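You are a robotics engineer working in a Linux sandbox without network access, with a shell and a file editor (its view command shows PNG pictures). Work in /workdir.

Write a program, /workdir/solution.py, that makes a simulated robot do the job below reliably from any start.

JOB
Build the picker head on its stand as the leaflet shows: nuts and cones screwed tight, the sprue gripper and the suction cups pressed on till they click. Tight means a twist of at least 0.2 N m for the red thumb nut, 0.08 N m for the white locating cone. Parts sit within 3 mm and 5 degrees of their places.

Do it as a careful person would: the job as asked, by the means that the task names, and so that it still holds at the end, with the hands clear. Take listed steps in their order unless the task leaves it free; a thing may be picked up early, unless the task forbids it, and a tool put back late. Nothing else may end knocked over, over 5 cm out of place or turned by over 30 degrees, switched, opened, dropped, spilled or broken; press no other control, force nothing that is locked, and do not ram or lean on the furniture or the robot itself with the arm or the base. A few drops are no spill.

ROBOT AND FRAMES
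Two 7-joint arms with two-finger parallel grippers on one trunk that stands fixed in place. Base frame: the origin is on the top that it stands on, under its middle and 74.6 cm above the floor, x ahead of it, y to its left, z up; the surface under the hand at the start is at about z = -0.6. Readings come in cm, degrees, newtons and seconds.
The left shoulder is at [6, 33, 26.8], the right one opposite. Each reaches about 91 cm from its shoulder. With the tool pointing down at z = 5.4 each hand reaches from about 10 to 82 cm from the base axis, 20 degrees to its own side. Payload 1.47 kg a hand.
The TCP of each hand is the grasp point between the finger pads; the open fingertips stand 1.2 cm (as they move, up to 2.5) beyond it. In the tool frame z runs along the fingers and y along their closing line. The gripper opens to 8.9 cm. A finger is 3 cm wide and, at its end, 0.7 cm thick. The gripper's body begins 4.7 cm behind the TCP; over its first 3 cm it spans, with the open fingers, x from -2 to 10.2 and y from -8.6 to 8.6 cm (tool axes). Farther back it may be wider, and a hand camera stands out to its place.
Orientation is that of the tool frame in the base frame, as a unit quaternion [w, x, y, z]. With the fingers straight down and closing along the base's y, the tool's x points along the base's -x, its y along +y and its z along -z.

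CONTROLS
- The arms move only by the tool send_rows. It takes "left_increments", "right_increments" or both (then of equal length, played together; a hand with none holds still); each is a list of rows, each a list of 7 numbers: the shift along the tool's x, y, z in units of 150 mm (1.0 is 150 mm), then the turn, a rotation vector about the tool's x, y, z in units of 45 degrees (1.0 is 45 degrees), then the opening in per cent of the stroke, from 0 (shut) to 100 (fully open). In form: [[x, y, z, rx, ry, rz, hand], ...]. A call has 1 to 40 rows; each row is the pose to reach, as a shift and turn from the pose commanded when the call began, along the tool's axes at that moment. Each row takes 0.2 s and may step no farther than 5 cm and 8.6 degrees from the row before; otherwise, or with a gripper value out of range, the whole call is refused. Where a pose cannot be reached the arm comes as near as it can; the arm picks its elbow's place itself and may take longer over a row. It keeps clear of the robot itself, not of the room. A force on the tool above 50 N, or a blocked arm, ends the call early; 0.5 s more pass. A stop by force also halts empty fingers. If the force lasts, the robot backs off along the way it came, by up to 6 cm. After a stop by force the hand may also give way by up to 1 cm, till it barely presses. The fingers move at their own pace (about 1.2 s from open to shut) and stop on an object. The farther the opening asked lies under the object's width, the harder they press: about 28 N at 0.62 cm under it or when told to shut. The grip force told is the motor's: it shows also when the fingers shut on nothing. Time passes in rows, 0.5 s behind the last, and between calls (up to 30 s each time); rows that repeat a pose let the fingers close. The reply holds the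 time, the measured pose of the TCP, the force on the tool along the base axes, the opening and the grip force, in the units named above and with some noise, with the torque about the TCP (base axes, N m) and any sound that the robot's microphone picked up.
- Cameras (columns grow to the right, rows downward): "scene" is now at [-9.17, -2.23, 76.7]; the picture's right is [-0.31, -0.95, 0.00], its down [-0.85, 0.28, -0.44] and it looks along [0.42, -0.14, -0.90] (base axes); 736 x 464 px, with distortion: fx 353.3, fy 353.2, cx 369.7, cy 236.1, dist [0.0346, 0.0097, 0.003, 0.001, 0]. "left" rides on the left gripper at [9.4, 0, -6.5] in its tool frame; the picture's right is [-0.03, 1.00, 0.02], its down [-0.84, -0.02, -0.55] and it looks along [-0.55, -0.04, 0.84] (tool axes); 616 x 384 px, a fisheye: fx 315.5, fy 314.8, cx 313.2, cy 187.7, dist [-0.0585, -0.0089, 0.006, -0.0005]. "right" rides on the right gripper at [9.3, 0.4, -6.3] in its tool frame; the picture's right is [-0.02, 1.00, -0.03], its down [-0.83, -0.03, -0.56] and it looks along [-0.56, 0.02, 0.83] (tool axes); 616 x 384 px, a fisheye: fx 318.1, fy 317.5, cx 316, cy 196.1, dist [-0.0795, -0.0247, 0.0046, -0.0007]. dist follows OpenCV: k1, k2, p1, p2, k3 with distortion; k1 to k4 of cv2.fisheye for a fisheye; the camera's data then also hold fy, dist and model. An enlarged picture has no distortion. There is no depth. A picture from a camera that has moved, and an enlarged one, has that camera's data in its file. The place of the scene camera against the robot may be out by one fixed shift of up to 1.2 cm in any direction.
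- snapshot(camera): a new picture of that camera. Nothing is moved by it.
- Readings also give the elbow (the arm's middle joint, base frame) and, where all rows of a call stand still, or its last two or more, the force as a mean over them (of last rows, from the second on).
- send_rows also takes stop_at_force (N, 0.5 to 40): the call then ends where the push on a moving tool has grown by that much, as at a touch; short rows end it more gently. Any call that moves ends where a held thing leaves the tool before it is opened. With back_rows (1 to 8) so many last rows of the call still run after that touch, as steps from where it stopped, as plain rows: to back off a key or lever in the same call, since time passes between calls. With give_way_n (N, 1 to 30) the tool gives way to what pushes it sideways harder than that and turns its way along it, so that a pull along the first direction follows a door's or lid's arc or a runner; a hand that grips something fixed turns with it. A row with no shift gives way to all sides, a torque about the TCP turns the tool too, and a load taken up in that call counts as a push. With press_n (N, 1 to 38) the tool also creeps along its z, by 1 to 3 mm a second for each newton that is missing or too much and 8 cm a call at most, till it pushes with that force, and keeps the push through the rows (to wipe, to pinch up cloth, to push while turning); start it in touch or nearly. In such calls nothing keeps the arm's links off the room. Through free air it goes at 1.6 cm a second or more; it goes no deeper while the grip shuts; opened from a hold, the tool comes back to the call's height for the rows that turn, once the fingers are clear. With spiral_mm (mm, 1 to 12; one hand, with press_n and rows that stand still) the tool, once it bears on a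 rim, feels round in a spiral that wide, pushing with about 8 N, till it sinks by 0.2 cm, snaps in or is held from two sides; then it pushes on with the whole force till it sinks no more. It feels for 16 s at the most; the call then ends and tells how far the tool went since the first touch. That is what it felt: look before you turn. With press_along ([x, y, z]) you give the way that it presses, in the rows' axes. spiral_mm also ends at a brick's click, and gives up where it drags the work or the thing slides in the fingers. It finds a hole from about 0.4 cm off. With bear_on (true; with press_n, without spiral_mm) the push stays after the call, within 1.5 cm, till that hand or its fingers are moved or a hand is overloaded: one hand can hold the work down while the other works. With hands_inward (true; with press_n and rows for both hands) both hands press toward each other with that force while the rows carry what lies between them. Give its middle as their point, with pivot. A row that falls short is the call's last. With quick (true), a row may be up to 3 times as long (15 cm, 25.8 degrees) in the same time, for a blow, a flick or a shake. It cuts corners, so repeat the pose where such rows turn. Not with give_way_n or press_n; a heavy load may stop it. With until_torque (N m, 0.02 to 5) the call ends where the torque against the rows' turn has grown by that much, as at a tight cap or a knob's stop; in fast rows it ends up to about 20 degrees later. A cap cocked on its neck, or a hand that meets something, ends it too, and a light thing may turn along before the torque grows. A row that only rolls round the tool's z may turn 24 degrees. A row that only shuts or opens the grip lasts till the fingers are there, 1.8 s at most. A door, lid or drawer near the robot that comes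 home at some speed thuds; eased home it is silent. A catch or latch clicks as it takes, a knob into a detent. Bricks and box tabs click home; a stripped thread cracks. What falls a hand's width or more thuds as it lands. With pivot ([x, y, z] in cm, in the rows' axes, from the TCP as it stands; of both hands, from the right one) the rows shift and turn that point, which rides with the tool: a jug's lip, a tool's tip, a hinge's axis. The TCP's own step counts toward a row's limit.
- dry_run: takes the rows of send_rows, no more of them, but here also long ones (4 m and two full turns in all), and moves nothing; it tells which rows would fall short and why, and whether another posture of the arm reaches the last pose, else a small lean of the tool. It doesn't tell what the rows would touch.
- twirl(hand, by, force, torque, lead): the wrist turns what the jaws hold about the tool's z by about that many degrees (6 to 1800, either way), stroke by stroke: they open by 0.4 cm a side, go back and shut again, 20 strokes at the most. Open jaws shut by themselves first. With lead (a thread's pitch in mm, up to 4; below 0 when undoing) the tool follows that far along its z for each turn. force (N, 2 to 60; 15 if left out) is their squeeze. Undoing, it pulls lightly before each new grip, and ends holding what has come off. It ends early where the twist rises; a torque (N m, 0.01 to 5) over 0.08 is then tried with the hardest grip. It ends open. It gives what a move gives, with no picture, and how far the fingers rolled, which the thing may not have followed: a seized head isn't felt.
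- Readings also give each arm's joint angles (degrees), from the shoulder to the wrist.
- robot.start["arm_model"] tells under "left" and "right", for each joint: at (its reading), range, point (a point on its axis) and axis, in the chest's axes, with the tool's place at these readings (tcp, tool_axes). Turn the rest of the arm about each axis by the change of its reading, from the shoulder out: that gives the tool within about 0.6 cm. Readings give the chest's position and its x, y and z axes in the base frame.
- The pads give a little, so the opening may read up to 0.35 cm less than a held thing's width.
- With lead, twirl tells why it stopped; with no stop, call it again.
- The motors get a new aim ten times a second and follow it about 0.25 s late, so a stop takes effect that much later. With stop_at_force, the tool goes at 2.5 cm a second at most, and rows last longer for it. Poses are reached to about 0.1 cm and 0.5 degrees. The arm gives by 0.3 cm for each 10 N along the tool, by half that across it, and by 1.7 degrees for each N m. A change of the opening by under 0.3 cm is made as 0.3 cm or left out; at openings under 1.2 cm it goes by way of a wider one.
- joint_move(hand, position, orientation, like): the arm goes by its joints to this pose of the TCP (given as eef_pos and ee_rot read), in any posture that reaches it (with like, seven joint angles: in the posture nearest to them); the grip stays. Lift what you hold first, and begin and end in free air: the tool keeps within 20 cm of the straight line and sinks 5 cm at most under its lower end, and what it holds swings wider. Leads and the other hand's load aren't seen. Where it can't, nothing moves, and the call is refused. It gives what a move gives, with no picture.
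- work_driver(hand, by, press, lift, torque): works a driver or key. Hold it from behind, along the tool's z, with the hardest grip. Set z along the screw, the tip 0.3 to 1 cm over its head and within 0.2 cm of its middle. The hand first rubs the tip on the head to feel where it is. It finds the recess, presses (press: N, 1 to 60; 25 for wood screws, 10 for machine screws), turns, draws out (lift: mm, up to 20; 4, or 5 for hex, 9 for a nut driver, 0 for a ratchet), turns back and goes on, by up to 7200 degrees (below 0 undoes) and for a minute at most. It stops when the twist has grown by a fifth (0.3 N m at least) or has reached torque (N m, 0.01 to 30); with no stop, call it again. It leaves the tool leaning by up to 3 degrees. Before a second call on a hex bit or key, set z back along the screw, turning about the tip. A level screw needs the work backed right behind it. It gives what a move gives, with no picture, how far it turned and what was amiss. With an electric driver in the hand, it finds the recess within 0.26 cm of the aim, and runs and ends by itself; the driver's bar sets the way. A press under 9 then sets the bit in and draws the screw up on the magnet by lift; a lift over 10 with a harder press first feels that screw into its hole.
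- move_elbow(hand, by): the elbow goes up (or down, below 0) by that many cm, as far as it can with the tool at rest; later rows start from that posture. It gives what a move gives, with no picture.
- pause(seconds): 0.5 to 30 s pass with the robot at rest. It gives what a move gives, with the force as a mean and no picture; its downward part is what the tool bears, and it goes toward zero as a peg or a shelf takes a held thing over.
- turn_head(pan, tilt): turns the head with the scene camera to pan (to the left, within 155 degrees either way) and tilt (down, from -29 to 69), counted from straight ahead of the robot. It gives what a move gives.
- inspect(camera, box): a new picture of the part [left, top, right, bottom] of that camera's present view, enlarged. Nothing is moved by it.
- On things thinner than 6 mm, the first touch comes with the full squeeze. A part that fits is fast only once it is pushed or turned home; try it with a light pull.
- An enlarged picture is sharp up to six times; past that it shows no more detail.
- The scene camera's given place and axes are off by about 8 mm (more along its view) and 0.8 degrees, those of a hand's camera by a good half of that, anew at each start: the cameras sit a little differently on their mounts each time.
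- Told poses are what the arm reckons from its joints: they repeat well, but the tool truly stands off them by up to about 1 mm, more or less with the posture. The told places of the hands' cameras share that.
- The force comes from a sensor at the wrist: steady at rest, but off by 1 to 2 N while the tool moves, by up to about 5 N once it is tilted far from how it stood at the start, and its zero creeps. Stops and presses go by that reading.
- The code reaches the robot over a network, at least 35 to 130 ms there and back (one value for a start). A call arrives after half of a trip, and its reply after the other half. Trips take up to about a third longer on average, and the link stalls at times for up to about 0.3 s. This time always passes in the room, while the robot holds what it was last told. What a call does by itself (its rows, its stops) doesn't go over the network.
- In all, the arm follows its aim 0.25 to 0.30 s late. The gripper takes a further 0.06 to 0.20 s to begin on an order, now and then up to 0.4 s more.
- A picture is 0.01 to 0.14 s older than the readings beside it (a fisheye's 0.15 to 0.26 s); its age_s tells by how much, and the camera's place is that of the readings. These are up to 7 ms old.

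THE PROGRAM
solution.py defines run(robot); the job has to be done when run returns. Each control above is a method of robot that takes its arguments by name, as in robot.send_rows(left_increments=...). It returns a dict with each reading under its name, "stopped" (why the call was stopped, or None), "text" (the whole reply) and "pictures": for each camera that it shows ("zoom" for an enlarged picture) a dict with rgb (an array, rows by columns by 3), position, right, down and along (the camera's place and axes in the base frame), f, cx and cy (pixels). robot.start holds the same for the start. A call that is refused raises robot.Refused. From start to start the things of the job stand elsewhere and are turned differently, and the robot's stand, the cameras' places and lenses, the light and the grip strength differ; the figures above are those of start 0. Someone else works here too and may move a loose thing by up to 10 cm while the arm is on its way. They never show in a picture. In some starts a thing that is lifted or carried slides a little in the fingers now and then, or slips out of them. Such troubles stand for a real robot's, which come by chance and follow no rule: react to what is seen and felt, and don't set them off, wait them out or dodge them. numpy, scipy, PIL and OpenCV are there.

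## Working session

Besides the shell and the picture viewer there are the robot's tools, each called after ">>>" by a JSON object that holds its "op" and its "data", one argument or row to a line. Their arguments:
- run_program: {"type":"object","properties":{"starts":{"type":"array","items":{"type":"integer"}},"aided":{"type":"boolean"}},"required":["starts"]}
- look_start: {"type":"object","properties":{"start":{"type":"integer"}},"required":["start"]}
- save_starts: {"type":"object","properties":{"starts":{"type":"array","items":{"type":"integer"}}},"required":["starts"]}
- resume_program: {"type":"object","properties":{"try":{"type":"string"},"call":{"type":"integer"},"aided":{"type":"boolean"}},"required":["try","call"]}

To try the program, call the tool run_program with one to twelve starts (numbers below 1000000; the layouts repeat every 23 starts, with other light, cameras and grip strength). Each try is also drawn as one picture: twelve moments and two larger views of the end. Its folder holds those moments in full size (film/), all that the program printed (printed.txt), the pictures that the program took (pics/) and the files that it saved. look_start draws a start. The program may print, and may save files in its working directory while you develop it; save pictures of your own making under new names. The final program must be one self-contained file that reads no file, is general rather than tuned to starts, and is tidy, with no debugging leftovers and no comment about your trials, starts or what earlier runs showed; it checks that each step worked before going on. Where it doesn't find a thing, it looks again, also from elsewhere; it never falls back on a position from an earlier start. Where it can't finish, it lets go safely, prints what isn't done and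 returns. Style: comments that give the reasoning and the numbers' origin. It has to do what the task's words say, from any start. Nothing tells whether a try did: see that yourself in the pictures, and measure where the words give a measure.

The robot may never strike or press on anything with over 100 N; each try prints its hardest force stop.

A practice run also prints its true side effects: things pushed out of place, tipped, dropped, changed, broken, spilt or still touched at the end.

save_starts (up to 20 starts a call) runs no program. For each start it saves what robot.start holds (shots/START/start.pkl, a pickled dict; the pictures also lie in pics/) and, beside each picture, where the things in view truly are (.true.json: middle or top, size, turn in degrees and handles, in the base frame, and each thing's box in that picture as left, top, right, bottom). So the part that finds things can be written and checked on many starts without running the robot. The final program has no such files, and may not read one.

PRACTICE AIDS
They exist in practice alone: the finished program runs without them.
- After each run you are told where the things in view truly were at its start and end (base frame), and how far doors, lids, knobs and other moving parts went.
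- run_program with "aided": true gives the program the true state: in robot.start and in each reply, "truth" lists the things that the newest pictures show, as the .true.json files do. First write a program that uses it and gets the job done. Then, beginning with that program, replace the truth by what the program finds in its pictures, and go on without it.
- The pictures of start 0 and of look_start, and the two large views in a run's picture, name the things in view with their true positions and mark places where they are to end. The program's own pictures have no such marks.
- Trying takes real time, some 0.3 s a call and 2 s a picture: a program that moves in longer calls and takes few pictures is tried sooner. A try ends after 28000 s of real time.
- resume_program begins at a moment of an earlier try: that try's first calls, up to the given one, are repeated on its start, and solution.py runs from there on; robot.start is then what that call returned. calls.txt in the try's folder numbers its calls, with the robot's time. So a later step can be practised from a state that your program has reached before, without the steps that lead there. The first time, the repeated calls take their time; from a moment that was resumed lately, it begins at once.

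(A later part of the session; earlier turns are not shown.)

```bash
cd /workdir && cat src/g_planner.py
```

```text
# ---------------------------------------------------------------- planning
# Costs only rank the choices. 1 is a small drawback, such as a gap of 4 mm or
# a pitch of 40 degrees; from about 5 on, an extra regrip is the safer way.

HOVER = 7.0                  # the hand comes in a straight line from this far
SLACK = 1.4                  # the fingers open so much wider than a part,
LEAST_SLACK = 0.6            # or so much where there is little room
NO_FALL = 0.15               # up to this, the fingers' margin lets a part touch down before them
LEVERS = np.radians([55, 55, 20, 40, 25, 25, 11])      # cm that the hand goes per degree of a joint
COLUMN_BALLS = 8             # so many of an arm's first balls stay where they are


def ball_gap(some, others):
    return (cdist(some[:, :3], others[:, :3]) - some[:, 3:] - others[:, 3]).min()


def shortest_way(places, tolls, is_clear):
    """The stops from place 0 to place 1, or None. A leg is checked only when it is needed."""
    lengths, queue, reached = cdist(places, places), [(0, 0, [0])], set()
    while queue:
        _, gone, way = heapq.heappop(queue)
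        if way[-1] in reached or (len(way) > 1 and not is_clear(*way[-2:])):
            continue
        if way[-1] == 1:
            return way[1:]
        reached.add(way[-1])
        for k in {1, *np.argsort(lengths[way[-1]])[:28].tolist()} - reached:
            so_far = gone + lengths[way[-1], k] + tolls[k]
            heapq.heappush(queue, (so_far + lengths[k, 1], so_far, [*way, k]))
    return None


def tipping(held, R):
    """The turn by which a held part would come to rest, if let go at an attitude of the tool."""
    return turn_onto(held.moved(Pose(R)).upward, Z)


def fall_of(held, width, R):
    """Leaning pads can't bring every part all the way down: how far it has to be let fall."""
    hand = np.vstack(hand_balls(round(width, 1)))
    return max(held.moved(Pose(R)).bottom + 0.05 - (hand[:, :3] @ R[2] - hand[:, 3]).min(), 0)


def ways_to_set_down(held, width):
    """The lean that a part is left with, the tool's attitude and the fall, most upright first."""
    def height(R):
        part = held.moved(Pose(R))
        return part.middle[2] - part.bottom + fall_of(held, width, R)

    # Past these pitches the hand meets the bench.
    attitudes, ways = {pitch: pointing_down(0, pitch) for pitch in (0, -36, 36, 66)}, set()
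    for pitch, R in attitudes.items():
        tip = tipping(held, R)
        sideways, ahead, _ = turn_vector(tip)
        if abs(sideways) < 45 and -38 < pitch + ahead < 68:
            ways.add((round(angle_between(tip @ R @ held.pose.axis, Z)), round(pitch + ahead, 1)))
    for lean, pitch in sorted(ways, key=lambda way: (way[0], abs(way[1]))):
        R = pointing_down(0, pitch)
        if held.kind is RAIL and lean:
            # A rail on its side is too long to be taken by its ends and turned. Held by its top,
            # it can be set on an edge instead: from 42 degrees on, it tips flat.
            rolled = turn(X, 50 * held.pose.axis[1]) @ R
            if (fall := fall_of(held, width + LEAST_SLACK, rolled)) < NO_FALL:
                yield 0, rolled, fall
        if (fall := fall_of(held, width, R)) < 1.3:
            yield lean, R, fall
    # Failing those, it is brought as low as can be and left to tip over by itself.
    yield from ((180, R, fall_of(held, width, R)) for R in sorted(attitudes.values(), key=height))


def squared(held):
    """A part as the closing fingers leave it: in their middle, and flat against the pads."""
    axis = held.pose.axis
    normals = [axis, unit(Y - axis[1] * axis)] if held.kind.is_round else held.pose.R.T
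    normal = max((side * normal for normal in normals for side in SIDES), key=lambda n: n[1])
    held = held.at(held.pose.turned(turn_onto(normal, Y), held.grip_point))
    return held.shifted(-held.middle[1] * Y)


def closings(part):
    """The tool's yaws at which level fingers close squarely on a part, and its width there."""
    if part.spins_freely:
        return [(yaw, part.size[1]) for yaw in range(0, 360, 15)]
    axes = [Z, np.cross(part.pose.axis, Z), part.pose.axis] if part.kind.is_round else part.pose.R.T
    return [(heading(axis) + side, size) for axis, size in zip(axes, part.size)
            if abs(axis[2]) < 0.7 and size < FULL_OPENING - 1 for side in (-90, 90)]


@dataclass(frozen=True)
class Grip:
    """A way to take a part."""
    yaw: float
    pitch: float = 0
    aside: float = 0             # the fingers' level shift along their pads, from the grip point
    rise: float = 0              # the share of its usual depth that the grip gives up
    roll: float = 0              # the hand's lean toward one of its fingers

    def closing(self, part):
        if part.spins_freely:
            return self.yaw, part.size[1]
        return min(closings(part), key=lambda closing: abs(wrap(closing[0] - self.yaw)))

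    def bites(self, part):
        """Farther aside than 1.2 cm, the pads miss a part unless it is still thick there."""
        middle = part.grip_point + self.aside * toward(self.closing(part)[0])
        return abs(self.aside) < 1.2 or part.distance(middle[None]) < -0.65

    def serves_to_mount(self, part):
        most_aside = 3 if part.kind is RAIL else 0.95
        return (not (self.pitch or self.rise or self.roll) and abs(self.aside) < most_aside
                and self.closing(part)[1] == part.size[1])

    def holding(self, part):
        """The part in the tool's frame, and its width between the fingers."""
        return squared(part.moved(self.pose(part).inverse())), self.closing(part)[1]

    def least_lean(self, part):
        """How near to upright the part can be set down. Only a squat one bears a short fall."""
        return next((lean for lean, _, fall in ways_to_set_down(*self.holding(part))
                     if not fall or part.kind in (RAIL, NUT, CUP)), np.inf)

    def pose(self, part):
        """The grip point comes to the middle of the level line across the 3.1 cm pads. Leaning
        pads reach it with a corner, which goes deeper, but stays 2.2 mm over the bench."""
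        yaw, width = self.closing(part)
        dip = (width / 2 + 1) * abs(np.sin(np.radians(self.roll)))
        depth = max(part.grip_point[2] - part.bottom - (0.22 if self.pitch else 0.3) - dip, 0.3)
        usual = part.scale * (part.kind.grip_z - part.kind.tip_z) + 0.7 * bool(self.pitch)
        depth = (1 - self.rise) * min(depth, usual if part.lean < 45 else 1.1)
        sine, cosine = abs(np.sin(np.radians(self.pitch))), np.cos(np.radians(self.pitch))
        from_corner = min(depth / max(sine, 1e-6), 3.1) / 2
        R = pointing_down(yaw, self.pitch)
        in_tool = [np.sign(self.pitch) * (from_corner - 1.55),
                   (part.grip_point - part.middle) @ R[:, 1],
                   fingertip(width) - (depth - from_corner * sine) / cosine]
        level = Pose(R, part.grip_point - R @ in_tool + self.aside * toward(yaw))
        return level.turned(turn(toward(yaw), self.roll), part.grip_point)


def any_grip(grip):
    return True


@dataclass
class Reach:
    """A hand's pose at its work, with the straight way there."""
    arm: Arm
    pose: Pose
    back: np.ndarray             # from the pose to where the straight way begins
    opening: float
    cost: float = 0

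    @property
    def hover(self):
        return self.pose.shifted(self.back)


class Planner:
    def __init__(self, room, arms):
        self.room, self.arms = room, arms
        self.shunned = []        # reaches that went badly
        self.random = np.random.default_rng(0)

    @contextmanager
    def trying(self, reach):
        """A reach that ends in trouble costs more from then on, so that another gets its turn."""
        try:
            yield
        except Trouble:
            self.shunned.append(reach)
            raise

    def mishaps(self, reach):
        """How often such a reach has gone badly; one to the same place, but turned, counts less."""
        return sum(1 if norm(turn_vector(old.pose.R.T @ reach.pose.R)) < 25 else 0.4
                   for old in self.shunned
                   if old.arm is reach.arm and norm(old.pose.p - reach.pose.p) < 4)

    def other(self, arm):
        return self.arms[arm is self.arms[0]]

    def hand(self, pose, opening):
        return [np.c_[pose(group[:, :3]), share * group[:, 3]]
                for group, share in zip(hand_balls(round(opening, 1)), (1, self.room.caution))]

    def whole_arm(self, arm, joints):
        fingers, palm = self.hand(arm.forward(joints)[0], FULL_OPENING)
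        return np.vstack([*arm.balls(joints), fingers[::15], palm[::7]])

    def gaps(self, arm, pose, joints, opening, obstacles, load=None, other=None):
        """The gaps left over the bench, about the fingers, the hand, the arm and the load, and
        between the links. Without `other`, only the other arm's column counts: the rest yields."""
        fingers, palm = self.hand(pose, opening)
        carried = balls(load.moved(pose).skin(0.6) if load else np.empty((0, 3)), 0)
        yield self.room.floor_gap(np.vstack([fingers, palm, carried]))
        yield self.room.gap(fingers, obstacles)
        yield self.room.gap(palm, obstacles)
        column, upper, fore, wrist = arm.balls(joints)
        margin = self.room.caution * SELF_GAP
        links = np.vstack([upper, fore, wrist]) + [0, 0, 0, margin]
        yield min(self.room.gap(links, obstacles), self.room.floor_gap(wrist))
        if load:
            yield self.room.gap(carried, obstacles)
        hand = np.vstack([fingers[::3], palm, carried[::3]])
        other = column * [1, -1, 1, 1] + [0, 0, 0, margin] if other is None else other
        yield min(ball_gap(hand, np.vstack([column, upper, fore, other])) - margin,
                  ball_gap(wrist, np.vstack([column, upper])) - margin,
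                  ball_gap(links, other) - margin, AMPLE)

    def price(self, reach, obstacles):
        """Add what narrow gaps and a cramped arm cost; infinite if the reach can't be made."""
        poses = [reach.pose.shifted(share * reach.back) for share in (0, 1, 0.25, 0.6)]
        arm, worst, postures = reach.arm, 0, reach.arm.postures(poses)
        if not postures or np.ptp(postures, 0).max() > 220:
            return np.inf
        for pose, joints in zip(poses, postures):
            cost = 4 * (abs(joints[4]) > FLIPPED_FROM)
            for k, gap in enumerate(self.gaps(arm, pose, joints, reach.opening, obstacles)):
                if gap < 0:
                    return np.inf
                if k:            # to come near the bench is a reach's purpose
                    cost += 1 / (gap + 0.3) - 1 / (AMPLE + 0.3)
            worst = max(worst, cost)
        to_limits = abs(postures[0][:, None] - arm.limits).min()
        return reach.cost + worst + max(25 - to_limits, 0) / 15 + 5 * self.mishaps(reach)

    @staticmethod
    def cheapest(options, price):
        """The option (a reach, then its details) of least price, or None. A price is never
        under the reach's own cost, so the search can end early."""
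        best, least = None, np.inf
        for option in sorted(options, key=lambda option: option[0].cost):
            if option[0].cost + 0.15 >= least:
                break
            cost = price(*option)
            if cost < least:
                best, least = (replace(option[0], cost=cost), *option[1:]), cost
        return best

    def picking(self, part, arms, suits, try_hard=True, but=()):
        """The best reach and grip for a part, among the grips that suit, or None."""
        obstacles, bodies = self.room.obstacles([part, *but]), list(self.room.gaps_round(part, but))
        most = 7.4 if part.kind is RAIL else 1.2       # so far aside, a grip is a poor one

        def options(grips):
            for grip in filter(suits, (grip for grip in grips if grip.bites(part))):
                pose, width = grip.pose(part), grip.closing(part)[1]
                backs = (Z, -pose.axis) if grip.pitch else (Z,)
                for arm, slack, back in itertools.product(arms, (SLACK, LEAST_SLACK), backs):
                    cost = (abs(grip.pitch) / 40 + abs(grip.roll) / 8
                            + 2.6 * min(abs(grip.aside) / most, 1) ** 2
                            + 2 * (width > 3.5)          # held by its ends, a part swings
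                            + 4 * grip.rise ** 2 + 0.6 * (slack < 1) + 0.2 * (back is not Z)
                            + abs(level_distance(pose.p, arm.shoulder) - 40) / 60)
                    yield Reach(arm, pose, HOVER * back, width + slack, cost), grip

        def price(reach, grip):
            cost = self.price(reach, obstacles)
            if (cost == np.inf or self.mishaps(reach) >= 3
                    or not self.room.can_shift(part, reach.back, but)):
                return np.inf
            seen = in_sight(part.skin(1.0), reach.hover(reach.arm.mount.p), bodies)
            return cost + 4 * (1 - seen.mean())

        yaws = [yaw for yaw, _ in closings(part)]
        asides = most * np.array([0, 0.3, -0.3, 0.7, -0.7])
        usual = list(itertools.product(yaws, (0, 15, -15, 27, -27, -35, 40, 52, 62), asides))
        if part.kind is RAIL and part.lean > 45:       # by its upper 8 mm, to be set on an edge
            usual += itertools.product(yaws, [0], asides[:3], [1.4])
        # In a tight corner, the few grips that fit may lie between the usual ones.
        far = most if part.spins_freely else max(most, 2.5)
        odd = self.random.uniform([0, -37, -far, 0, -15], [360, 55, far, 0.8, 15],
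                                  (1500 * try_hard, 5))
        odd[::3, [1, 3, 4]] = odd[1::3, 4] = odd[2::3, 4 if part.spins_freely else 3] = 0
        return (self.cheapest(options(itertools.starmap(Grip, usual)), price)
                or self.cheapest(options(itertools.starmap(Grip, odd)), price))

    def mounting(self, arms, seat):
        """The best reach from above to a seat, such that what the hand holds fits, or None."""
        options, back = [], (seat.kind.entry + HOVER) * Z
        for arm, (yaw, width), slack in itertools.product(arms, closings(seat), (1.0, LEAST_SLACK)):
            pose = Grip(yaw, 0, arm.load.grip_point[0] if arm.load else 0).pose(seat)
            if Grip(yaw).serves_to_mount(seat):
                # The camera sees most of the stand when it hangs over the stand's middle.
                cost = (level_distance(pose(arm.mount.p), self.room.stand.middle) / 10
                        + 0.6 * (slack < 1) + 2 * (level_distance(arm.pose.p, pose.p) > 10))
                options.append((Reach(arm, pose, back, width + slack, cost),))
        obstacles = self.room.obstacles()
        best = self.cheapest(options, lambda reach: self.price(reach, obstacles))
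        return best and best[0]

    def can_twirl(self, reach):
        """A twirl may roll the hand all the way round; it minds the robot, but not the room."""
        obstacles = self.room.obstacles(ROBOT_BASE + BARRED)
        return all(self.room.gap(self.hand(reach.pose @ Pose(turn(Z, roll)), reach.opening)[1],
                                 obstacles) > 0 for roll in range(0, 360, 10))

    def direct(self, seat, parts, try_hard=True):
        """The part, reach and grip that best fill a seat in one go; None if all are awkward."""
        plans = []
        for arm in self.arms:
            mounting = self.mounting([arm], seat)
            for part in parts:
                if mounting and part.kind is seat.kind and part.lean < 10:
                    best = self.picking(part, [arm], lambda grip: grip.serves_to_mount(part),
                                        try_hard)
                    if best and best[0].cost < 6:
                        plans.append((best[0].cost + mounting.cost, part, *best))
        return min(plans, key=lambda plan: plan[0])[1:] if plans else None

    def will_be_shut_in(self, part):
        """The rails overhang the plate: would a part be hard to take when its turn comes?"""
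        if level_distance(part.middle, self.room.stand.middle) > 17 or part.kind is RAIL:
            return False
        later, step = copy.copy(self.room), KINDS.index(part.kind)
        later.built = [later.seat(kind, place) for kind in KINDS[:step + 1] for place in kind.seats]
        later.loose = [other for other in later.loose if other.kind in KINDS[step:]]
        best = Planner(later, self.arms).picking(part, self.arms, any_grip)
        return not best or best[0].cost > 4

    def is_handy(self, part):
        """Whether a part is easily brought on: to a seat if it stands, or else toward upright."""
        if part.lean < 10:
            return bool(self.direct(self.room.next_seat(part.kind), [part], False))
        return bool(self.picking(
            part, self.arms, lambda grip: grip.least_lean(part) < part.lean - 45, False))

    def putting(self, arm, held, width, near, but=()):
        """The best reach that sets a held part on the bench, as upright as can be, or None."""
        obstacles, spots = self.room.obstacles(but), self.room.free_spots(self.arms, near)
        handy = {}

        def price(reach):
            part = held.moved(reach.pose)
            if self.room.gap(balls(part.skin(1.0), 1.5), obstacles) < 0:
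                return np.inf
            cost, part = self.price(reach, obstacles), part.settled(self.room.level)
            lie = (*part.middle.round(), part.spins_freely or round(heading(reach.pose.R[:, 1])))
            if cost < np.inf and lie not in handy:
                handy[lie] = self.is_handy(part)
            return cost + 3 * (not handy.get(lie))

        for _, R, fall in ways_to_set_down(held, width):
            options = []
            for (rank, spot), yaw in itertools.product(enumerate(spots), range(0, 360, 30)):
                tool = Pose(turn(Z, yaw) @ R)
                part = held.moved(tool)
                pose = tool.shifted(spot - [*part.middle[:2], part.bottom - fall])
                slack, backs = SLACK, [Z]
                if abs(R[2, 1]) > 0.1:       # a finger lies under the part, close to the bench
                    slack, backs = LEAST_SLACK, [-pose.axis]
                elif angle_between(pose.axis, -Z) > 10:
                    backs.append(unit(Z - pose.axis))
                options += [(Reach(arm, pose, HOVER * back, width + slack, rank / 4 + k / 10),)
                            for k, back in enumerate(backs)]
            best = self.cheapest(options, price)
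            if best:
                return best[0]
        return None

    def moving(self, part):
        """The reach and the grip by which to take a part to a roomy spot, nearer to upright if
        that can be done, or None."""
        def suits(grip):
            return grip not in failed and grip.least_lean(part) < most_lean

        for most_lean in (max(part.lean - 45, 10), 190):
            failed = []
            while len(failed) < 6 and (best := self.picking(part, self.arms, suits)):
                reach, grip = best
                held, width = grip.holding(part)
                put = self.putting(reach.arm, held, width, part.middle, [part])
                if put and held.moved(put.pose).lean < most_lean:
                    return best
                failed.append(grip)
        return None

    def nudging(self, part):
        """A reach that sets the shut fingertips beside a part, and the level push that brings it
        to where a grip fits, or at least elsewhere; or None."""
        obstacles, but_part = self.room.obstacles(), self.room.obstacles([part])
        fingers, options = hand_balls(0)[0][:, :3], []
        for ahead in map(toward, heading(self.room.stand.pose.R[:, 0]) + np.arange(0, 360, 15)):
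            for length in (2, 4, 7):
                if not self.room.can_shift(part, length * ahead):
                    break
                cost = 4 * (not self.picking(part.shifted(length * ahead), self.arms, any_grip,
                                             False, [part])) - length / 4
                for yaw, pitch, roll, aside, up in self.random.uniform(
                        [0, -35, -35, -0.5, 0.2], [360, 60, 35, 0.5, 1.1], (40, 5)):
                    R = pointing_down(yaw, *self.random.random() * np.array([pitch, roll]))
                    tips = fingers @ R.T
                    at = part.middle + aside * part.radius * np.cross(Z, ahead)
                    at -= fingertip(0) * R[:, 2]
                    at[2] = max(part.bottom, part.middle[2] - 1.2) + up - tips[:, 2].min()
                    while part.distance(tips + at, 1).min() < 0.25:
                        at -= 0.15 * ahead
                    back = HOVER * unit(Z - 2 * self.random.random() * R[:, 2])
                    options += [(Reach(arm, Pose(R, at), back, 0, cost), length * ahead)
                                for arm in self.arms]

        def price(reach, push):
            cost = self.price(reach, obstacles)
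            for share in (1, 0.6, 0.3):
                if cost < np.inf:
                    on = replace(reach, pose=reach.pose.shifted(share * push))
                    cost = max(cost, self.price(on, but_part))
            return cost

        return self.cheapest(options, price)

    def route(self, arm, goal, other_joints):
        """Postures through which an arm gets to another with room to spare, or None. They are
        sought on the way it came and among raised and drawn-in forms of both ends, then among
        blends of those."""
        obstacles, other = self.room.obstacles(), self.whole_arm(self.other(arm), other_joints)

        def toll(joints):
            """A load is carried low: should it slip, it then bounces less far."""
            return 5 + 4 * bool(arm.load) * max(arm.forward(joints)[0].p[2] - 15, 0)

        def gaps(joints):
            return np.array([*self.gaps(arm, arm.forward(joints)[0], joints, arm.opening, obstacles,
                                        arm.load, other)])

        def is_free(joints):
            """Only near an end may a gap be under 1 cm, and hardly narrower than it is there."""
            needed = [at_end - 0.12 for end, at_end in ends if norm((joints - end) * LEVERS) < 8]
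            found = gaps(joints)
            return all(found > np.min([*needed, np.ones_like(found)], 0))

        @lru_cache(maxsize=None)
        def is_clear(a, b):
            leg = (stops[b] - stops[a]) * LEVERS
            balked = sum(unit(leg) @ unit(balk * LEVERS) > 0.85 for balk in arm.balks[-12:])
            if a == 0 and balked > 1:
                return False     # the robot's own guard has twice stopped a swing in that direction
            # A probe for each 1.5 cm; the golden ratio spreads them well from the first on.
            shares = np.arange(1, norm(leg) // 1.5 + 1) * 0.618 % 1
            return all(is_free(stops[a] + share * (stops[b] - stops[a])) for share in shares)

        if abs(goal - arm.joints).max() < 8 and norm(arm.forward(goal)[0].p - arm.pose.p) < 0.3:
            return []
        stops = [arm.joints, goal]
        ends = [(end, gaps(end)) for end in stops]
        if ends[1][1].min() < -0.05:
            return None
        # A twirl leaves the elbow swung out; the shoulder alone lifts the hand from any posture.
        more = [arm.joints - lift * arm.senses * (np.arange(7) == 1) for lift in (12, 25)]
        more += arm.trail[-8:]
        for end in (arm.pose, arm.forward(goal)[0]):
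            bearing = heading(end.p - arm.shoulder)
            yaws = heading(end.R[:, 1]) + 90 - bearing, 90, -90
            more += [arm.posture(end.shifted(rise * Z), flipped) for rise in (5, 12, 24)
                     for flipped in {False, *(abs(joints[4]) > FLIPPED_FROM for joints in stops)}]
            more += [arm.posture(arm.perch(bearing, reach, height, yaw)) for yaw in yaws
                     for reach, height in ((30, 15), (32, 22), (21, 42), (36, 42))]
        for _ in range(3):
            stops += [joints for joints in more if joints is not None and is_free(joints)]
            way = shortest_way(np.array(stops) * LEVERS, list(map(toll, stops)), is_clear)
            if way:
                return [stops[k] for k in way]
            a, b = self.random.choice(stops, (2, 100))
            more = a + self.random.random((100, 1)) * (b - a) + self.random.normal(0, 15, a.shape)
            more = np.clip(more * (np.arange(7) != 2), *arm.limits.T)
        return None

    def lay_bys(self, arm):
        """Postures for a loaded arm to wait in: low over roomy spots, where a slip is harmless."""
        for spot in self.room.free_spots(self.arms, arm.pose.p)[::4] if arm.load else ():
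            poses = [Pose(pointing_down(yaw), spot + 13 * Z) for yaw in range(0, 360, 45)]
            if postures := [joints for joints in map(arm.posture, poses) if joints is not None]:
                yield min(postures, key=lambda joints: norm(joints - arm.joints))

    def parkings(self, arm, work):
        """Postures in which an arm leaves room for the other's balls: the best, and then
        others that point clearly elsewhere."""
        obstacles, found = self.room.obstacles(), []
        for bearing, reach, yaw in itertools.product(range(-165, 61, 15), (26, 40), (0, 90, -90)):
            pose = arm.perch(arm.inward * bearing, reach, 40, yaw)
            joints = arm.posture(pose)
            if joints is None or min(self.gaps(arm, pose, joints, arm.opening, obstacles)) <= 1.5:
                continue
            gap = ball_gap(self.whole_arm(arm, joints)[COLUMN_BALLS:], work)
            if gap > SELF_GAP:
                # Drawn in, an arm leans its elbow back over the work.
                cost = abs(bearing + 75) / 60 + abs(yaw) / 300 - reach / 20
                found.append((cost - min(gap, 7), joints))
        while found:
            best = min(found, key=lambda pair: pair[0])[1]
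            yield best
            found = [(cost, joints) for cost, joints in found if abs(joints[0] - best[0]) > 50]
```

```bash
cd /workdir && cat src/h_job.py
```

```text
# ----------------------------------------------------------------- the job

class Hands:
    """The robot's moves and looks, kept clear of the room."""

    def __init__(self, robot):
        self.link = Link(robot)
        self.arms = [Arm(self.link, name) for name in ("left", "right")]
        self.surveys = 0
        self.room = Room()
        self.planner = Planner(self.room, self.arms)

    def view(self, picture, camera):
        bodies, links = [], []
        for arm in self.arms:
            own = arm.camera is camera
            bodies += [Body(finger_shape(arm.width), arm.pose), *[Body(PALM, arm.pose)] * (not own)]
            links += arm.balls(arm.joints)[:2 if own else 4]
        return View(picture, camera, bodies, np.vstack(links))

    def look(self, arm, point=None, radius=None):
        """A picture lags by up to 0.26 s, so the arm rests first."""
        self.link("pause", seconds=0.5)
        return self.view(arm.picture(point, radius), arm.camera)

    def look_along_bench(self):
        """Before an arm moves, the head finds the bench, and with it the walls."""
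        for tilt in (60, 45, 69):
            head, views = Camera(), []
            for pan in (-55, 55, 0):
                self.link("turn_head", pan=pan, tilt=tilt)
                self.link("pause", seconds=0.5)
                picture = self.link("snapshot", camera="scene")["pictures"]["scene"]
                views.append(self.view(picture, head))
            head.learn_colours(views)
            if bench := find_bench(views):
                return bench
        raise Trouble("the bench is nowhere to be seen")

    def take_route(self, arm, joints, parking=None):
        """To a posture, after the other arm has gone to its `parking`, if that is given. Nothing
        moves unless both have a way. Tells whether they had."""
        other = self.planner.other(arm)
        route = self.planner.route(arm, joints, other.joints if parking is None else parking)
        if route is None or not (parking is None or self.take_route(other, parking)):
            return False
        for stop in route:
            arm.swing(stop)
        return True

    def travel(self, arm, pose, then=()):
        """To a pose; the other arm first makes room for it and for the poses that follow."""
        planner, other = self.planner, self.planner.other(arm)
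        postures = arm.postures([pose, *then])
        if not postures:
            raise Trouble(f"the {arm.name} arm can't reach there", look_again=False)
        work = np.vstack([planner.whole_arm(arm, joints) for joints in postures])
        in_the_way = planner.whole_arm(other, other.joints)

        def park_and_go():
            return any(self.take_route(arm, postures[0], parking)
                       for parking in planner.parkings(other, work))

        def step_aside_first():
            """A hand close to the other arm's shoulder keeps that from turning."""
            places = itertools.chain(planner.lay_bys(arm), planner.parkings(arm, in_the_way))
            return any(self.take_route(arm, joints) and park_and_go() for joints in places)

        if ball_gap(in_the_way[COLUMN_BALLS:], work) > 6 and self.take_route(arm, postures[0]):
            return
        if not (park_and_go() or step_aside_first()):
            raise NoRoom(f"there is no clear way for the {arm.name} arm", look_again=False)

    def go_to_any(self, arm, poses):
        """To the first of these poses that leaves ample room, where the fingers open wide to be
        out of the picture. Tells whether there was one."""
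        obstacles = self.room.obstacles()
        for pose in poses:
            joints = arm.posture(pose)
            if joints is not None and min(
                    self.planner.gaps(arm, pose, joints, FULL_OPENING, obstacles)) > 0.9 * AMPLE:
                try:
                    self.travel(arm, pose)
                except Trouble:
                    return False
                if arm.opening < FULL_OPENING:
                    arm.set_opening(FULL_OPENING)
                return True
        return False

    def survey(self):
        """Pictures of the whole bench from 46 cm up, from other places in each round."""
        views, round_ = [], self.surveys
        self.surveys += 1
        for arm in sorted(self.arms, key=lambda arm: abs(arm.pose.p[1])):
            own, shift = [], (0, 17, -15)[round_ % 3]
            stations = [(70, 28), (30, 38), (-15, 33), (-70, 28)]
            if arm.joints[0] < 0:
                stations.reverse()
            for bearing, reach in stations:
                poses = []
                for nearer, yaw in itertools.product((0, 6, 12), np.roll([-90, 90], round_)):
                    # A pitch of 30 degrees points the camera straight down.
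                    eye = arm.perch(arm.inward * (bearing + shift), reach - nearer, 46,
                                    arm.inward * yaw)
                    poses.append(eye @ Pose(turn(Y, 30)) @ Pose(p=-arm.mount.p))
                if self.go_to_any(arm, poses):
                    own.append(self.look(arm))
            own = own or [self.look(arm)]
            if arm.camera.white is None:
                arm.camera.learn_colours(own)
            views += own
        return views

    def go_to_see(self, arm, point, yaw, height, pitch):
        """Aim the fingers at a point, from as near to the way asked as there is room for."""
        yaw += heading(point - arm.shoulder) + 180
        return self.go_to_any(arm, [
            Pose(pointing_down(yaw + spin, pitch), point) @ Pose(p=-(height + up) * Z)
            for up in (0, 6, 12) for spin in (0, 20, -20, 40, -40)])

    def look_around(self, point, radius):
        """Close pictures of a place from all sides, by the arm that has it in easier reach."""
        views = []
        for arm in sorted(self.arms, key=lambda arm: abs(level_distance(point, arm.shoulder) - 45)):
            for yaw in (-135, -45, 45, 135):
                if self.go_to_see(arm, point, yaw, 18, -8):
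                    views.append(self.look(arm, point, radius))
            if len(views) > 2:
                break
        return views

    def approach(self, reach):
        """To the beginning of a reach's straight way, if the robot agrees to the rest. The hand
        travels with the narrower of its two openings, which has room at both ends."""
        arm = reach.arm
        if reach.opening < arm.opening and not arm.load:
            arm.set_opening(reach.opening)
        self.travel(arm, reach.hover, [reach.pose])
        if reach.opening > arm.opening and not arm.load:
            arm.set_opening(reach.opening)
        if not arm.can_follow([reach.pose]):
            raise Trouble(f"the {arm.name} arm would come too near itself", look_again=False)

    def back_off(self, arm, back):
        arm.slide(arm.pose.shifted(0.3 * back), 0.7)
        arm.glide(arm.pose.shifted(0.7 * back))

    def rise(self, reach):
        self.back_off(reach.arm, (reach.hover.p[2] - reach.arm.pose.p[2]) * Z)


class Job(Hands):
    def __init__(self, robot):
        super().__init__(robot)
        self.map_is_stale = False

    # Getting to know the bench.

    def prepare(self):
        room, views = self.room, []

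        def find_and_measure():
            views.extend(self.survey())
            room.stand, room.leaflet = None, find_leaflet(views, room.bench, 0)
            room.stand = find_stand(views, room.bench, room.fixtures())
            if not room.stand:
                raise Trouble("the stand is nowhere to be seen")
            # Until the stand is measured, the parts count as clutter, and the bench as level
            # with the robot's feet.
            room.level = 0
            room.map_clutter(views)
            views.extend(self.calibrate())

        room.bench = self.look_along_bench()
        for arm in self.arms:
            arm.slide(arm.pose.shifted((TALLEST_THING + 10 - arm.pose.p[2]) * Z))
        if not self.persist(find_and_measure):
            raise Trouble("the stand could not be measured")
        room.map_fixtures(views)
        if any(map(room.lacking, KINDS)):
            self.update_map(views)

    def calibrate(self):
        """Measure the stand and both hand cameras together, from pictures all round it. Pictures
        leave open how far along the tool a camera sits; a touch on the plate settles that."""
        room, outlines, wide = self.room, [], []
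        cameras = [arm.camera for arm in self.arms]
        for arm in sorted(self.arms, key=lambda arm: norm(arm.pose.p - room.stand.middle)):
            stand = room.stand
            for yaw, height, pitch in ((-140, 24, 10), (-85, 9, 0), (-20, 27, 20), (20, 12, 0),
                                       (85, 26, 20), (140, 9, 0)):
                if self.go_to_see(arm, stand.pose.p, yaw, height, pitch):
                    view = self.look(arm, stand.middle, 10.5)
                    stand, outline = sight_stand(view, stand, [0] if outlines else [0, 90])
                    if outline:
                        outlines.append(outline)
                        room.stand = room.stand.at(Pose(stand.pose.R, room.stand.pose.p))
                    if height > 20:
                        wide.append(self.view(arm.picture(), arm.camera))
        if min(sum(o.view.camera is camera for o in outlines) for camera in cameras) < 3:
            raise Trouble("the stand can't be made out from near")
        room.stand = adjust_cameras(outlines, room.stand, cameras)
        room.stand = adjust_cameras(outlines, room.stand, cameras, self.feel_plate())
        room.level = room.stand.pose.p[2] - room.scale * PLATE_HEIGHT
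        return wide

    def feel_plate(self):
        """The plate's height, felt with the fingertips on both sides of the socket."""
        opening, obstacles = 3.6, self.room.obstacles([self.room.stand])
        over = self.room.stand.pose.p + (fingertip(opening) + 1.2) * Z
        poses = [Pose(pointing_down(heading(self.room.stand.pose.R[:, 1]) + yaw), over)
                 for yaw in range(0, 360, 30)]
        options = [(Reach(arm, pose, HOVER * Z, opening, norm(arm.pose.p - over) / 30),)
                   for arm in self.arms for pose in poses]
        best = self.planner.cheapest(options, lambda reach: self.planner.price(reach, obstacles))
        if not best:
            raise Trouble("the stand is out of reach")
        reach, arm = best[0], best[0].arm
        self.approach(reach)
        arm.slide(reach.pose, 0.5, stop_at_force=TOUCH)
        reply = arm.slide(reach.pose.shifted(-2.4 * Z), 0.15, stop_at_force=LIGHT_TOUCH)
        top = arm.pose.p[2] - fingertip(arm.width)
        self.back_off(arm, reach.back + Z)
        return top if reply["stopped"] else None

    def update_map(self, views=()):
        """Find the loose parts; while some are lacking, look again from other places."""
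        room, views = self.room, list(views)
        for round_ in range(3):
            if round_ or not views:
                views += self.survey()
            unsure = room.map_parts(views)
            if any(map(room.lacking, KINDS)):
                self.seek_near(room.stand.pose.p, 13)
                for part in unsure:
                    if room.lacking(part.kind):
                        self.seek_near(part.middle, part.radius + 6)
            if not any(map(room.lacking, KINDS)):
                break
        room.clutter.leave_out(room.loose)
        self.map_is_stale = False

    def seek_near(self, point, radius):
        """Look closely for lacking parts, in any attitude and on top of anything."""
        room, views = self.room, self.look_around(point, radius)
        low, high = ([*(point[:2] + side * radius), room.level + 6 + 6 * side] for side in SIDES)
        for kind in filter(room.lacking, KINDS) if len(views) > 1 else ():
            for place in Haze(views, kind, room.bodies()).peaks(low, high)[:4]:
                if room.lacking(kind) and all(other.distance(place) > 0.3 for other in room.loose):
                    part = Haze(views, kind, room.bodies()).part_at(place, room.scale)
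                    if part and part.bottom > room.level - 1:
                        room.loose.append(part.resting_on(max(part.bottom, room.level)))

    # Taking parts and setting them down.

    def locate(self, arm, part):
        """A close look at a loose part, which may also lie otherwise than the map has it."""
        room = self.room
        view = self.look(arm, part.middle, max(part.radius + 2, 5.5))
        others, span = room.bodies([part]), part.radius + 2.5
        chart = Chart([view], part.middle - span, part.middle + span, 0.15, others)
        by_colour = pick_out(chart, part.kind, room.scale, part.bottom, others)[1]
        fits = [fit for guess in (part, by_colour) if guess
                for fit in fit_resting([view], guess, 1.0, others)]
        # One picture overrules the map on which way a part points only if it does so clearly.
        seen, share = max(fits, key=lambda fit: fit[1] + 0.05 * (fit[0].pose.axis @ part.pose.axis))
        if share < 0.4:
            room.doubted.append(part.middle)
            raise Trouble(f"the {part.kind.name} is not where it was")
        room.loose[room.loose.index(part)] = seen
        return seen

    def pick(self, part, reach, grip):
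        arm, room, name = reach.arm, self.room, part.kind.name
        with self.planner.trying(reach):
            self.approach(reach)
            seen = self.locate(arm, part)
            exact, width = replace(reach, pose=grip.pose(seen)), grip.closing(seen)[1]
            change = norm(exact.pose.p - reach.pose.p) + 2 * norm(exact.pose.R - reach.pose.R)
            # A change within the fingers' margin needs no new check of the room round them.
            has_room = change <= 0.12 or self.planner.price(exact, room.obstacles([seen])) < np.inf
            if (change > 2 or angle_between(seen.pose.axis, part.pose.axis) > 25
                    or width != grip.closing(part)[1] or not has_room):
                raise Trouble(f"the {name} needs another grip", look_again=False)
            arm.glide(exact.hover)
            if arm.slide(exact.pose, 0.5, stop_at_force=TOUCH)["stopped"]:
                if norm(arm.pose.p - exact.pose.p) > 0.3:
                    self.back_off(arm, exact.hover.p - arm.pose.p)
                    raise Trouble(f"the fingers met something on the way to the {name}")
                arm.slide(arm.pose.shifted(0.12 * Z))
            arm.set_opening(width - SQUEEZE)
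            for _ in range(4):
                if not arm.stay(2)["stopped"]:
                    break
            if not arm.is_gripping() or arm.width > width + 0.4:
                arm.set_opening(reach.opening)
                self.back_off(arm, reach.back)
                raise Trouble(f"the fingers did not get the {name}")
        arm.load = squared(seen.moved(arm.pose.inverse()))
        room.loose.remove(seen)
< truncated lines 302-321 >
... SQUEEZE
        reach = self.planner.putting(arm, arm.load, width, arm.pose.p)
        if not reach:
            raise NoRoom(f"there is no place for the {name}", look_again=False)
        spot = reach.pose(arm.load.middle)
        with self.planner.trying(reach):
            self.approach(reach)
            planned = tipping(arm.load, reach.pose.R)
            self.measure_load(arm)
            change = turn_vector(tipping(arm.load, reach.pose.R) @ planned.T) @ reach.pose.R[:, 1]
            if abs(change) > 10:
                raise Trouble(f"the {name} has swung in the fingers", look_again=False)
            R = reach.pose.R @ turn(Y, change)
            part, fall = arm.load.moved(Pose(R)), fall_of(arm.load, width, R)
            pose = Pose(R, [*(spot - part.middle)[:2], room.level + fall - part.bottom])
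            arm.glide(pose.shifted(reach.back))
            lowest = pose.shifted(-0.4 * Z) if fall < NO_FALL else pose
            if not arm.slide(pose.shifted(0.8 * Z), 0.5, stop_at_force=TOUCH)["stopped"]:
                arm.slide(lowest, 0.12, stop_at_force=LIGHT_TOUCH)
            arm.check_grip()
            if arm.pose.p[2] > pose.p[2] + 1.2 and not after_mishap:
                self.back_off(arm, reach.back)
                raise Trouble(f"something lies where the {name} was to go")
        part, arm.load = arm.load.moved(arm.pose), None
        room.loose.append(part.settled(room.level))
        arm.set_opening(reach.opening)
        self.back_off(arm, reach.back)

    def move_aside(self, part):
        """Take a part to a roomy spot and, if it lies, stand it up. Tells whether it could."""
        plan = self.planner.moving(part)
        if plan:
            self.pick(part, *plan)
            self.put_down(plan[0].arm)
        return bool(plan)

    def nudge(self, part):
        """Push a part that no grip fits with the shut fingertips. Tells whether there was a way."""
        plan = self.planner.nudging(part)
        if plan:
            (reach, push), arm = plan, plan[0].arm
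            self.planner.shunned.append(reach)
            self.approach(reach)
            if not arm.slide(reach.pose, 0.5, stop_at_force=TOUCH)["stopped"]:
                arm.slide(reach.pose.shifted(push), 0.3, stop_at_force=6)
                arm.slide(arm.pose.shifted(-0.3 * unit(push)))
            self.back_off(arm, reach.back)
        return bool(plan)

    def make_ready(self, wanted):
        """Move one of these parts to a roomy spot, or else a part that hems them in. A push comes
        last, when even the narrowest margins leave no grip."""
        in_the_way = [part for part in self.room.loose if part not in wanted and any(
            other.distance(part.skin(1.0), 9).min() < 5 for other in wanted)]
        if not any(self.move_aside(part) for part in wanted + in_the_way):
            if self.room.caution > LEAST_CAUTION or not any(map(self.nudge, wanted)):
                self.room.doubted += [part.middle for part in wanted]
            raise NoRoom("no part that is needed can be taken")

    def clear_the_stand(self):
        shut_in = list(filter(self.planner.will_be_shut_in, self.room.loose))
        while shut_in:
            self.make_ready(shut_in)
            shut_in = [part for part in shut_in if part in self.room.loose]

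    # Mounting.

    def reach_to(self, seat, arms):
        reach = self.planner.mounting(arms, seat)
        if not reach:
            raise NoRoom(f"the {seat.kind.name}'s seat is out of reach")
        return reach

    def go_over(self, seat, arms):
        """Bring the best of these hands over a seat; gives its reach."""
        reach = self.reach_to(seat, arms)
        with self.planner.trying(reach):
            self.approach(reach)
        return reach

    def seat_as_seen(self, view, seat, others=()):
        """A seat by the stand in this very picture, which cancels the arm's error of pose."""
        stand, built = self.room.stand, self.room.built
        if seat.kind is not RAIL:
            stand, built = replace(stand, shape=STAND_WITH_RAILS), built[len(RAIL.seats):]
        others, spread = [*built, *others], [0.12, 0.12, 0.08, 0.05, 0.05, 0.2]
        guesses = stand, search_body([view], [stand], 0.6, 0.1, others)
        seen, share = max((fit_body([view], guess, spread, others) for guess in guesses),
                          key=lambda fit: fit[1])
        return seat.moved(seen.pose @ stand.pose.inverse()) if share > 0.45 else seat

    def insert(self, arm, seat):
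        """Bring the held part onto its seat, as far as it goes without force, and let go."""
        room, kind = self.room, seat.kind
        reach, entry = self.go_over(seat, [arm]), room.scale * kind.entry
        arm.glide(reach.pose.shifted((entry + 2.5) * Z), 1.5)
        self.measure_load(arm)
        if angle_between(arm.load.pose.axis, -Z) > 10:
            raise Trouble(f"the {kind.name} has swung in the fingers", look_again=False)
        held = arm.load.moved(arm.pose)
        view = self.view(arm.picture(room.stand.middle, 10), arm.camera)
        target = self.seat_as_seen(view, seat, [held])
        R = turn_onto(held.pose.axis, Z)
        if not kind.is_round:    # it fits both ways round, so the nearer is taken
            skew = heading(target.pose.R[:, 0]) - heading(R @ held.pose.R[:, 0])
            R = turn(Z, wrap(2 * skew) / 2) @ R
        home = arm.pose.turned(R, held.pose.p).shifted(target.pose.p - held.pose.p)
        for _ in range(2):       # the second move takes up what the first fell short
            arm.slide(home.shifted((entry + 0.4) * Z), 0.5, stop_at_force=TOUCH)
        with self.planner.trying(reach):
            for spiral in (0, 2, 4):
                if spiral:
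                    arm.stay(2, press_n=6, spiral_mm=spiral)
                else:
                    arm.slide(home.shifted(-0.1 * Z), 0.2, stop_at_force=TOUCH)
                arm.check_grip()
                if arm.pose.p[2] - home.p[2] < room.scale * SLIDES_TO[kind]:
                    break
            else:
                self.rise(reach)
                raise Trouble(f"the {kind.name} does not go onto its seat", look_again=False)
        arm.load = None
        arm.set_opening(reach.opening)
        self.rise(reach)

    def screw_tight(self, reach, part, is_cocked):
        """Twirl a nut or a cone that stands on its thread; one that has gone tight too high is
        first backed off. Tells whether the twist was reached."""
        arm, (torque, lead) = reach.arm, TIGHT[part.kind]
        if not self.planner.can_twirl(reach):
            raise NoRoom(f"there is no room to turn the {part.kind.name}")
        arm.set_opening(reach.opening)
        pose = Grip(heading(reach.pose.R[:, 1]) - 90).pose(part).shifted(0.1 * Z)
        for _ in range(2):
            arm.check_arrival(arm.slide(pose, 0.5, stop_at_force=5), pose)
        if is_cocked:
            self.link("twirl", hand=arm.name, by=-360, force=30, lead=-lead)
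        for _ in range(6):       # a call ends after a minute; the nut takes five turns
            stopped = self.link("twirl", hand=arm.name, by=1800, force=15, torque=torque,
                                lead=lead)["stopped"] or ""
            if stopped:
                break
        arm.set_opening(reach.opening)
        self.rise(reach)
        # Where the pads slip first, 0.8 of the twist asked is still well over the job's.
        if slipped_at := re.search(r"about ([\d.]+) N m", stopped):
            return float(slipped_at[1]) > 0.8 * torque
        return "rose to the torque" in stopped

    def press_home(self, reach, part):
        """Press on a part's top with the shut fingers. A catch takes up to 35 N, and in a grip
        the part would slide from about 22 N on. Tells whether it clicked or bore the full force."""
        arm = reach.arm
        arm.set_opening(0)
        pose = Pose(reach.pose.R, part.point(2 * part.shape.half[2] * Z) + fingertip(0) * Z)
        if not arm.slide(pose.shifted(0.7 * Z), 0.5, stop_at_force=TOUCH)["stopped"]:
            arm.slide(pose.shifted(-0.4 * Z), 0.2, stop_at_force=TOUCH)
        is_on_top = arm.pose.p[2] < pose.p[2] + 0.6
        is_home = is_on_top and arm.bear_down(41)
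        self.rise(reach)
        return is_home

    def inspect_seat(self, arm, seat):
        """The part as it stands on a seat and its height over it; None twice if there is none."""
        room = self.room
        arm.set_opening(6)
        view = self.look(arm, (room.stand.middle + seat.middle) / 2, 10)
        seat = self.seat_as_seen(view, seat, [seat])
        if seat.kind is not RAIL:
            view = self.view(arm.picture(seat.middle + Z, seat.radius + 1.5), arm.camera)
        others = room.fixtures()
        guesses = [seat.shifted(up * Z) for up in spaced(0, room.scale * seat.kind.entry, 0.1)]
        # In one picture, higher looks much like farther; so it is sought off its axis only last.
        for aside, tilt in ((0.04, 0.7), (0.3, 4)):
            part = search_body([view], guesses, aside, 0.04, others)
            part, share = fit_body([view], part, [0.1, 0.1, 0.3, tilt, tilt, tilt], others,
                                   reach=0.04 + aside)
            if share > 0.4:
                return part, part.pose.p[2] - seat.pose.p[2]
        return None, None

    def recover(self, trouble):
        """Note what a mishap may have changed, and lift a hand that is left close to something."""
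        print(f"Trying again: {trouble}.")
        self.map_is_stale |= trouble.look_again
        if isinstance(trouble, NoRoom):
            self.room.caution = max(round(self.room.caution - 0.3, 1), LEAST_CAUTION)
        for arm in self.arms:
            hand = np.vstack(self.planner.hand(arm.pose, arm.opening))
            height = self.room.floor_gap(hand)
            if height < 3 or (height < 12 and self.room.gap(hand, self.room.obstacles()) < 0.5):
                arm.slide(arm.pose.shifted(5 * Z), 0.5, stop_at_force=10)

    def fetch(self, seat):
        """Take up a part for a seat, if need be after setting it upright or into the open.
        Whatever has fallen onto the work comes first."""
        room = self.room
        if self.map_is_stale:
            self.update_map()
        for _ in range(5):
            wanted = list(filter(room.lies_on_the_work, room.loose))
            if not wanted:
                if not room.built:
                    self.clear_the_stand()
                self.reach_to(seat, self.arms)
                wanted = [part for part in room.loose if part.kind is seat.kind]
            if plan := self.planner.direct(seat, wanted):
                self.pick(*plan)
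                return plan[1].arm
            self.make_ready(wanted)
        raise Trouble(f"no {seat.kind.name} could be made ready")

    def empty_the_hands(self):
        for arm in self.arms:
            if arm.load:
                self.put_down(arm, after_mishap=True)

    def fill(self, seat):
        """Put a part on a seat and fasten it. Each round does the one thing that is next by what
        has been seen, so that the work goes on from wherever a mishap has left it."""
        room, kind, clicks = self.room, seat.kind, self.link.clicks
        may_be_there = False
        borne = 0                # how often the part there has borne the whole twist or push
        dead_ends = 0            # three narrow the margins; the others leave room for pushes
        for _ in range(30):
            if dead_ends > 9:
                break
            try:
                self.empty_the_hands()
                if not may_be_there:
                    arm = self.fetch(seat)
                    may_be_there, borne, clicks = True, 0, self.link.clicks
                    self.insert(arm, seat)
                reach = self.go_over(seat, self.arms)
                part, height = self.inspect_seat(reach.arm, seat)
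                if kind in CLICKING:
                    is_fast = self.link.clicks > clicks or borne > 1
                else:
                    is_fast = borne > 0 or kind not in TIGHT
                if not part:
                    may_be_there = False
                    self.map_is_stale |= room.lacking(kind) > 0
                # The job allows 3 mm. What stops a little higher again and again was misjudged.
                elif is_fast and height < 0.28 + 0.1 * max(borne - 1, 0):
                    return
                elif height > room.scale * SLIDES_TO[kind] + 0.25 or kind in (RAIL, STEM):
                    room.loose.append(part)          # it has caught, and is taken up anew
                    may_be_there = False
                elif kind in TIGHT:
                    borne += self.screw_tight(reach, part, is_cocked=borne > 0)
                else:
                    borne += self.press_home(reach, part)
            except Trouble as trouble:
                self.recover(trouble)
                dead_ends += isinstance(trouble, NoRoom)
                may_be_there |= not any(part.kind is kind for part in room.loose)
        raise Trouble(f"no {kind.name} could be mounted")

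    def build(self):
        self.prepare()
        for kind in KINDS:
            for _ in kind.seats:
                seat = self.room.next_seat(kind)
                self.fill(seat)
                self.room.built.append(seat)
                self.room.caution = 1.0

    def withdraw(self):
        """Set down what is still held, and take the hands well away from the work."""
        self.persist(self.empty_the_hands)
        for arm in self.arms:
            if arm.load:         # there is no way to a good spot: straight down, till it bears
                above = arm.pose
                arm.slide(above.shifted(-above.p[2] * Z), 0.5, stop_at_force=LIGHT_TOUCH)
                arm.load = None
                arm.set_opening(arm.width + SLACK)
                arm.slide(above)
        head = balls([self.room.stand.middle], 12)
        for arm in self.arms * 2:        # twice, as one arm may have to wait for the other
            for parking in self.planner.parkings(arm, head):
                if self.take_route(arm, parking):
                    break

    def persist(self, step):
        """Do a step, with two more tries after a mishap. Tells whether it went through."""
        for _ in range(3):
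            try:
                step()
                return True
            except Trouble as trouble:
                self.recover(trouble)
        return False


def run(robot):
    job = Job(robot)
    try:
        job.build()
        print("The picker head is built.")
    except Exception as trouble:         # whatever the cause, the hands must still let go
        names = [kind.name for kind in KINDS for _ in kind.seats][len(job.room.built):]
        print(f"Giving up: {trouble}. Not mounted: {', '.join(names)}.")
    if job.room.stand:                   # without it, the hands have not gone down at all
        job.persist(job.withdraw)
```

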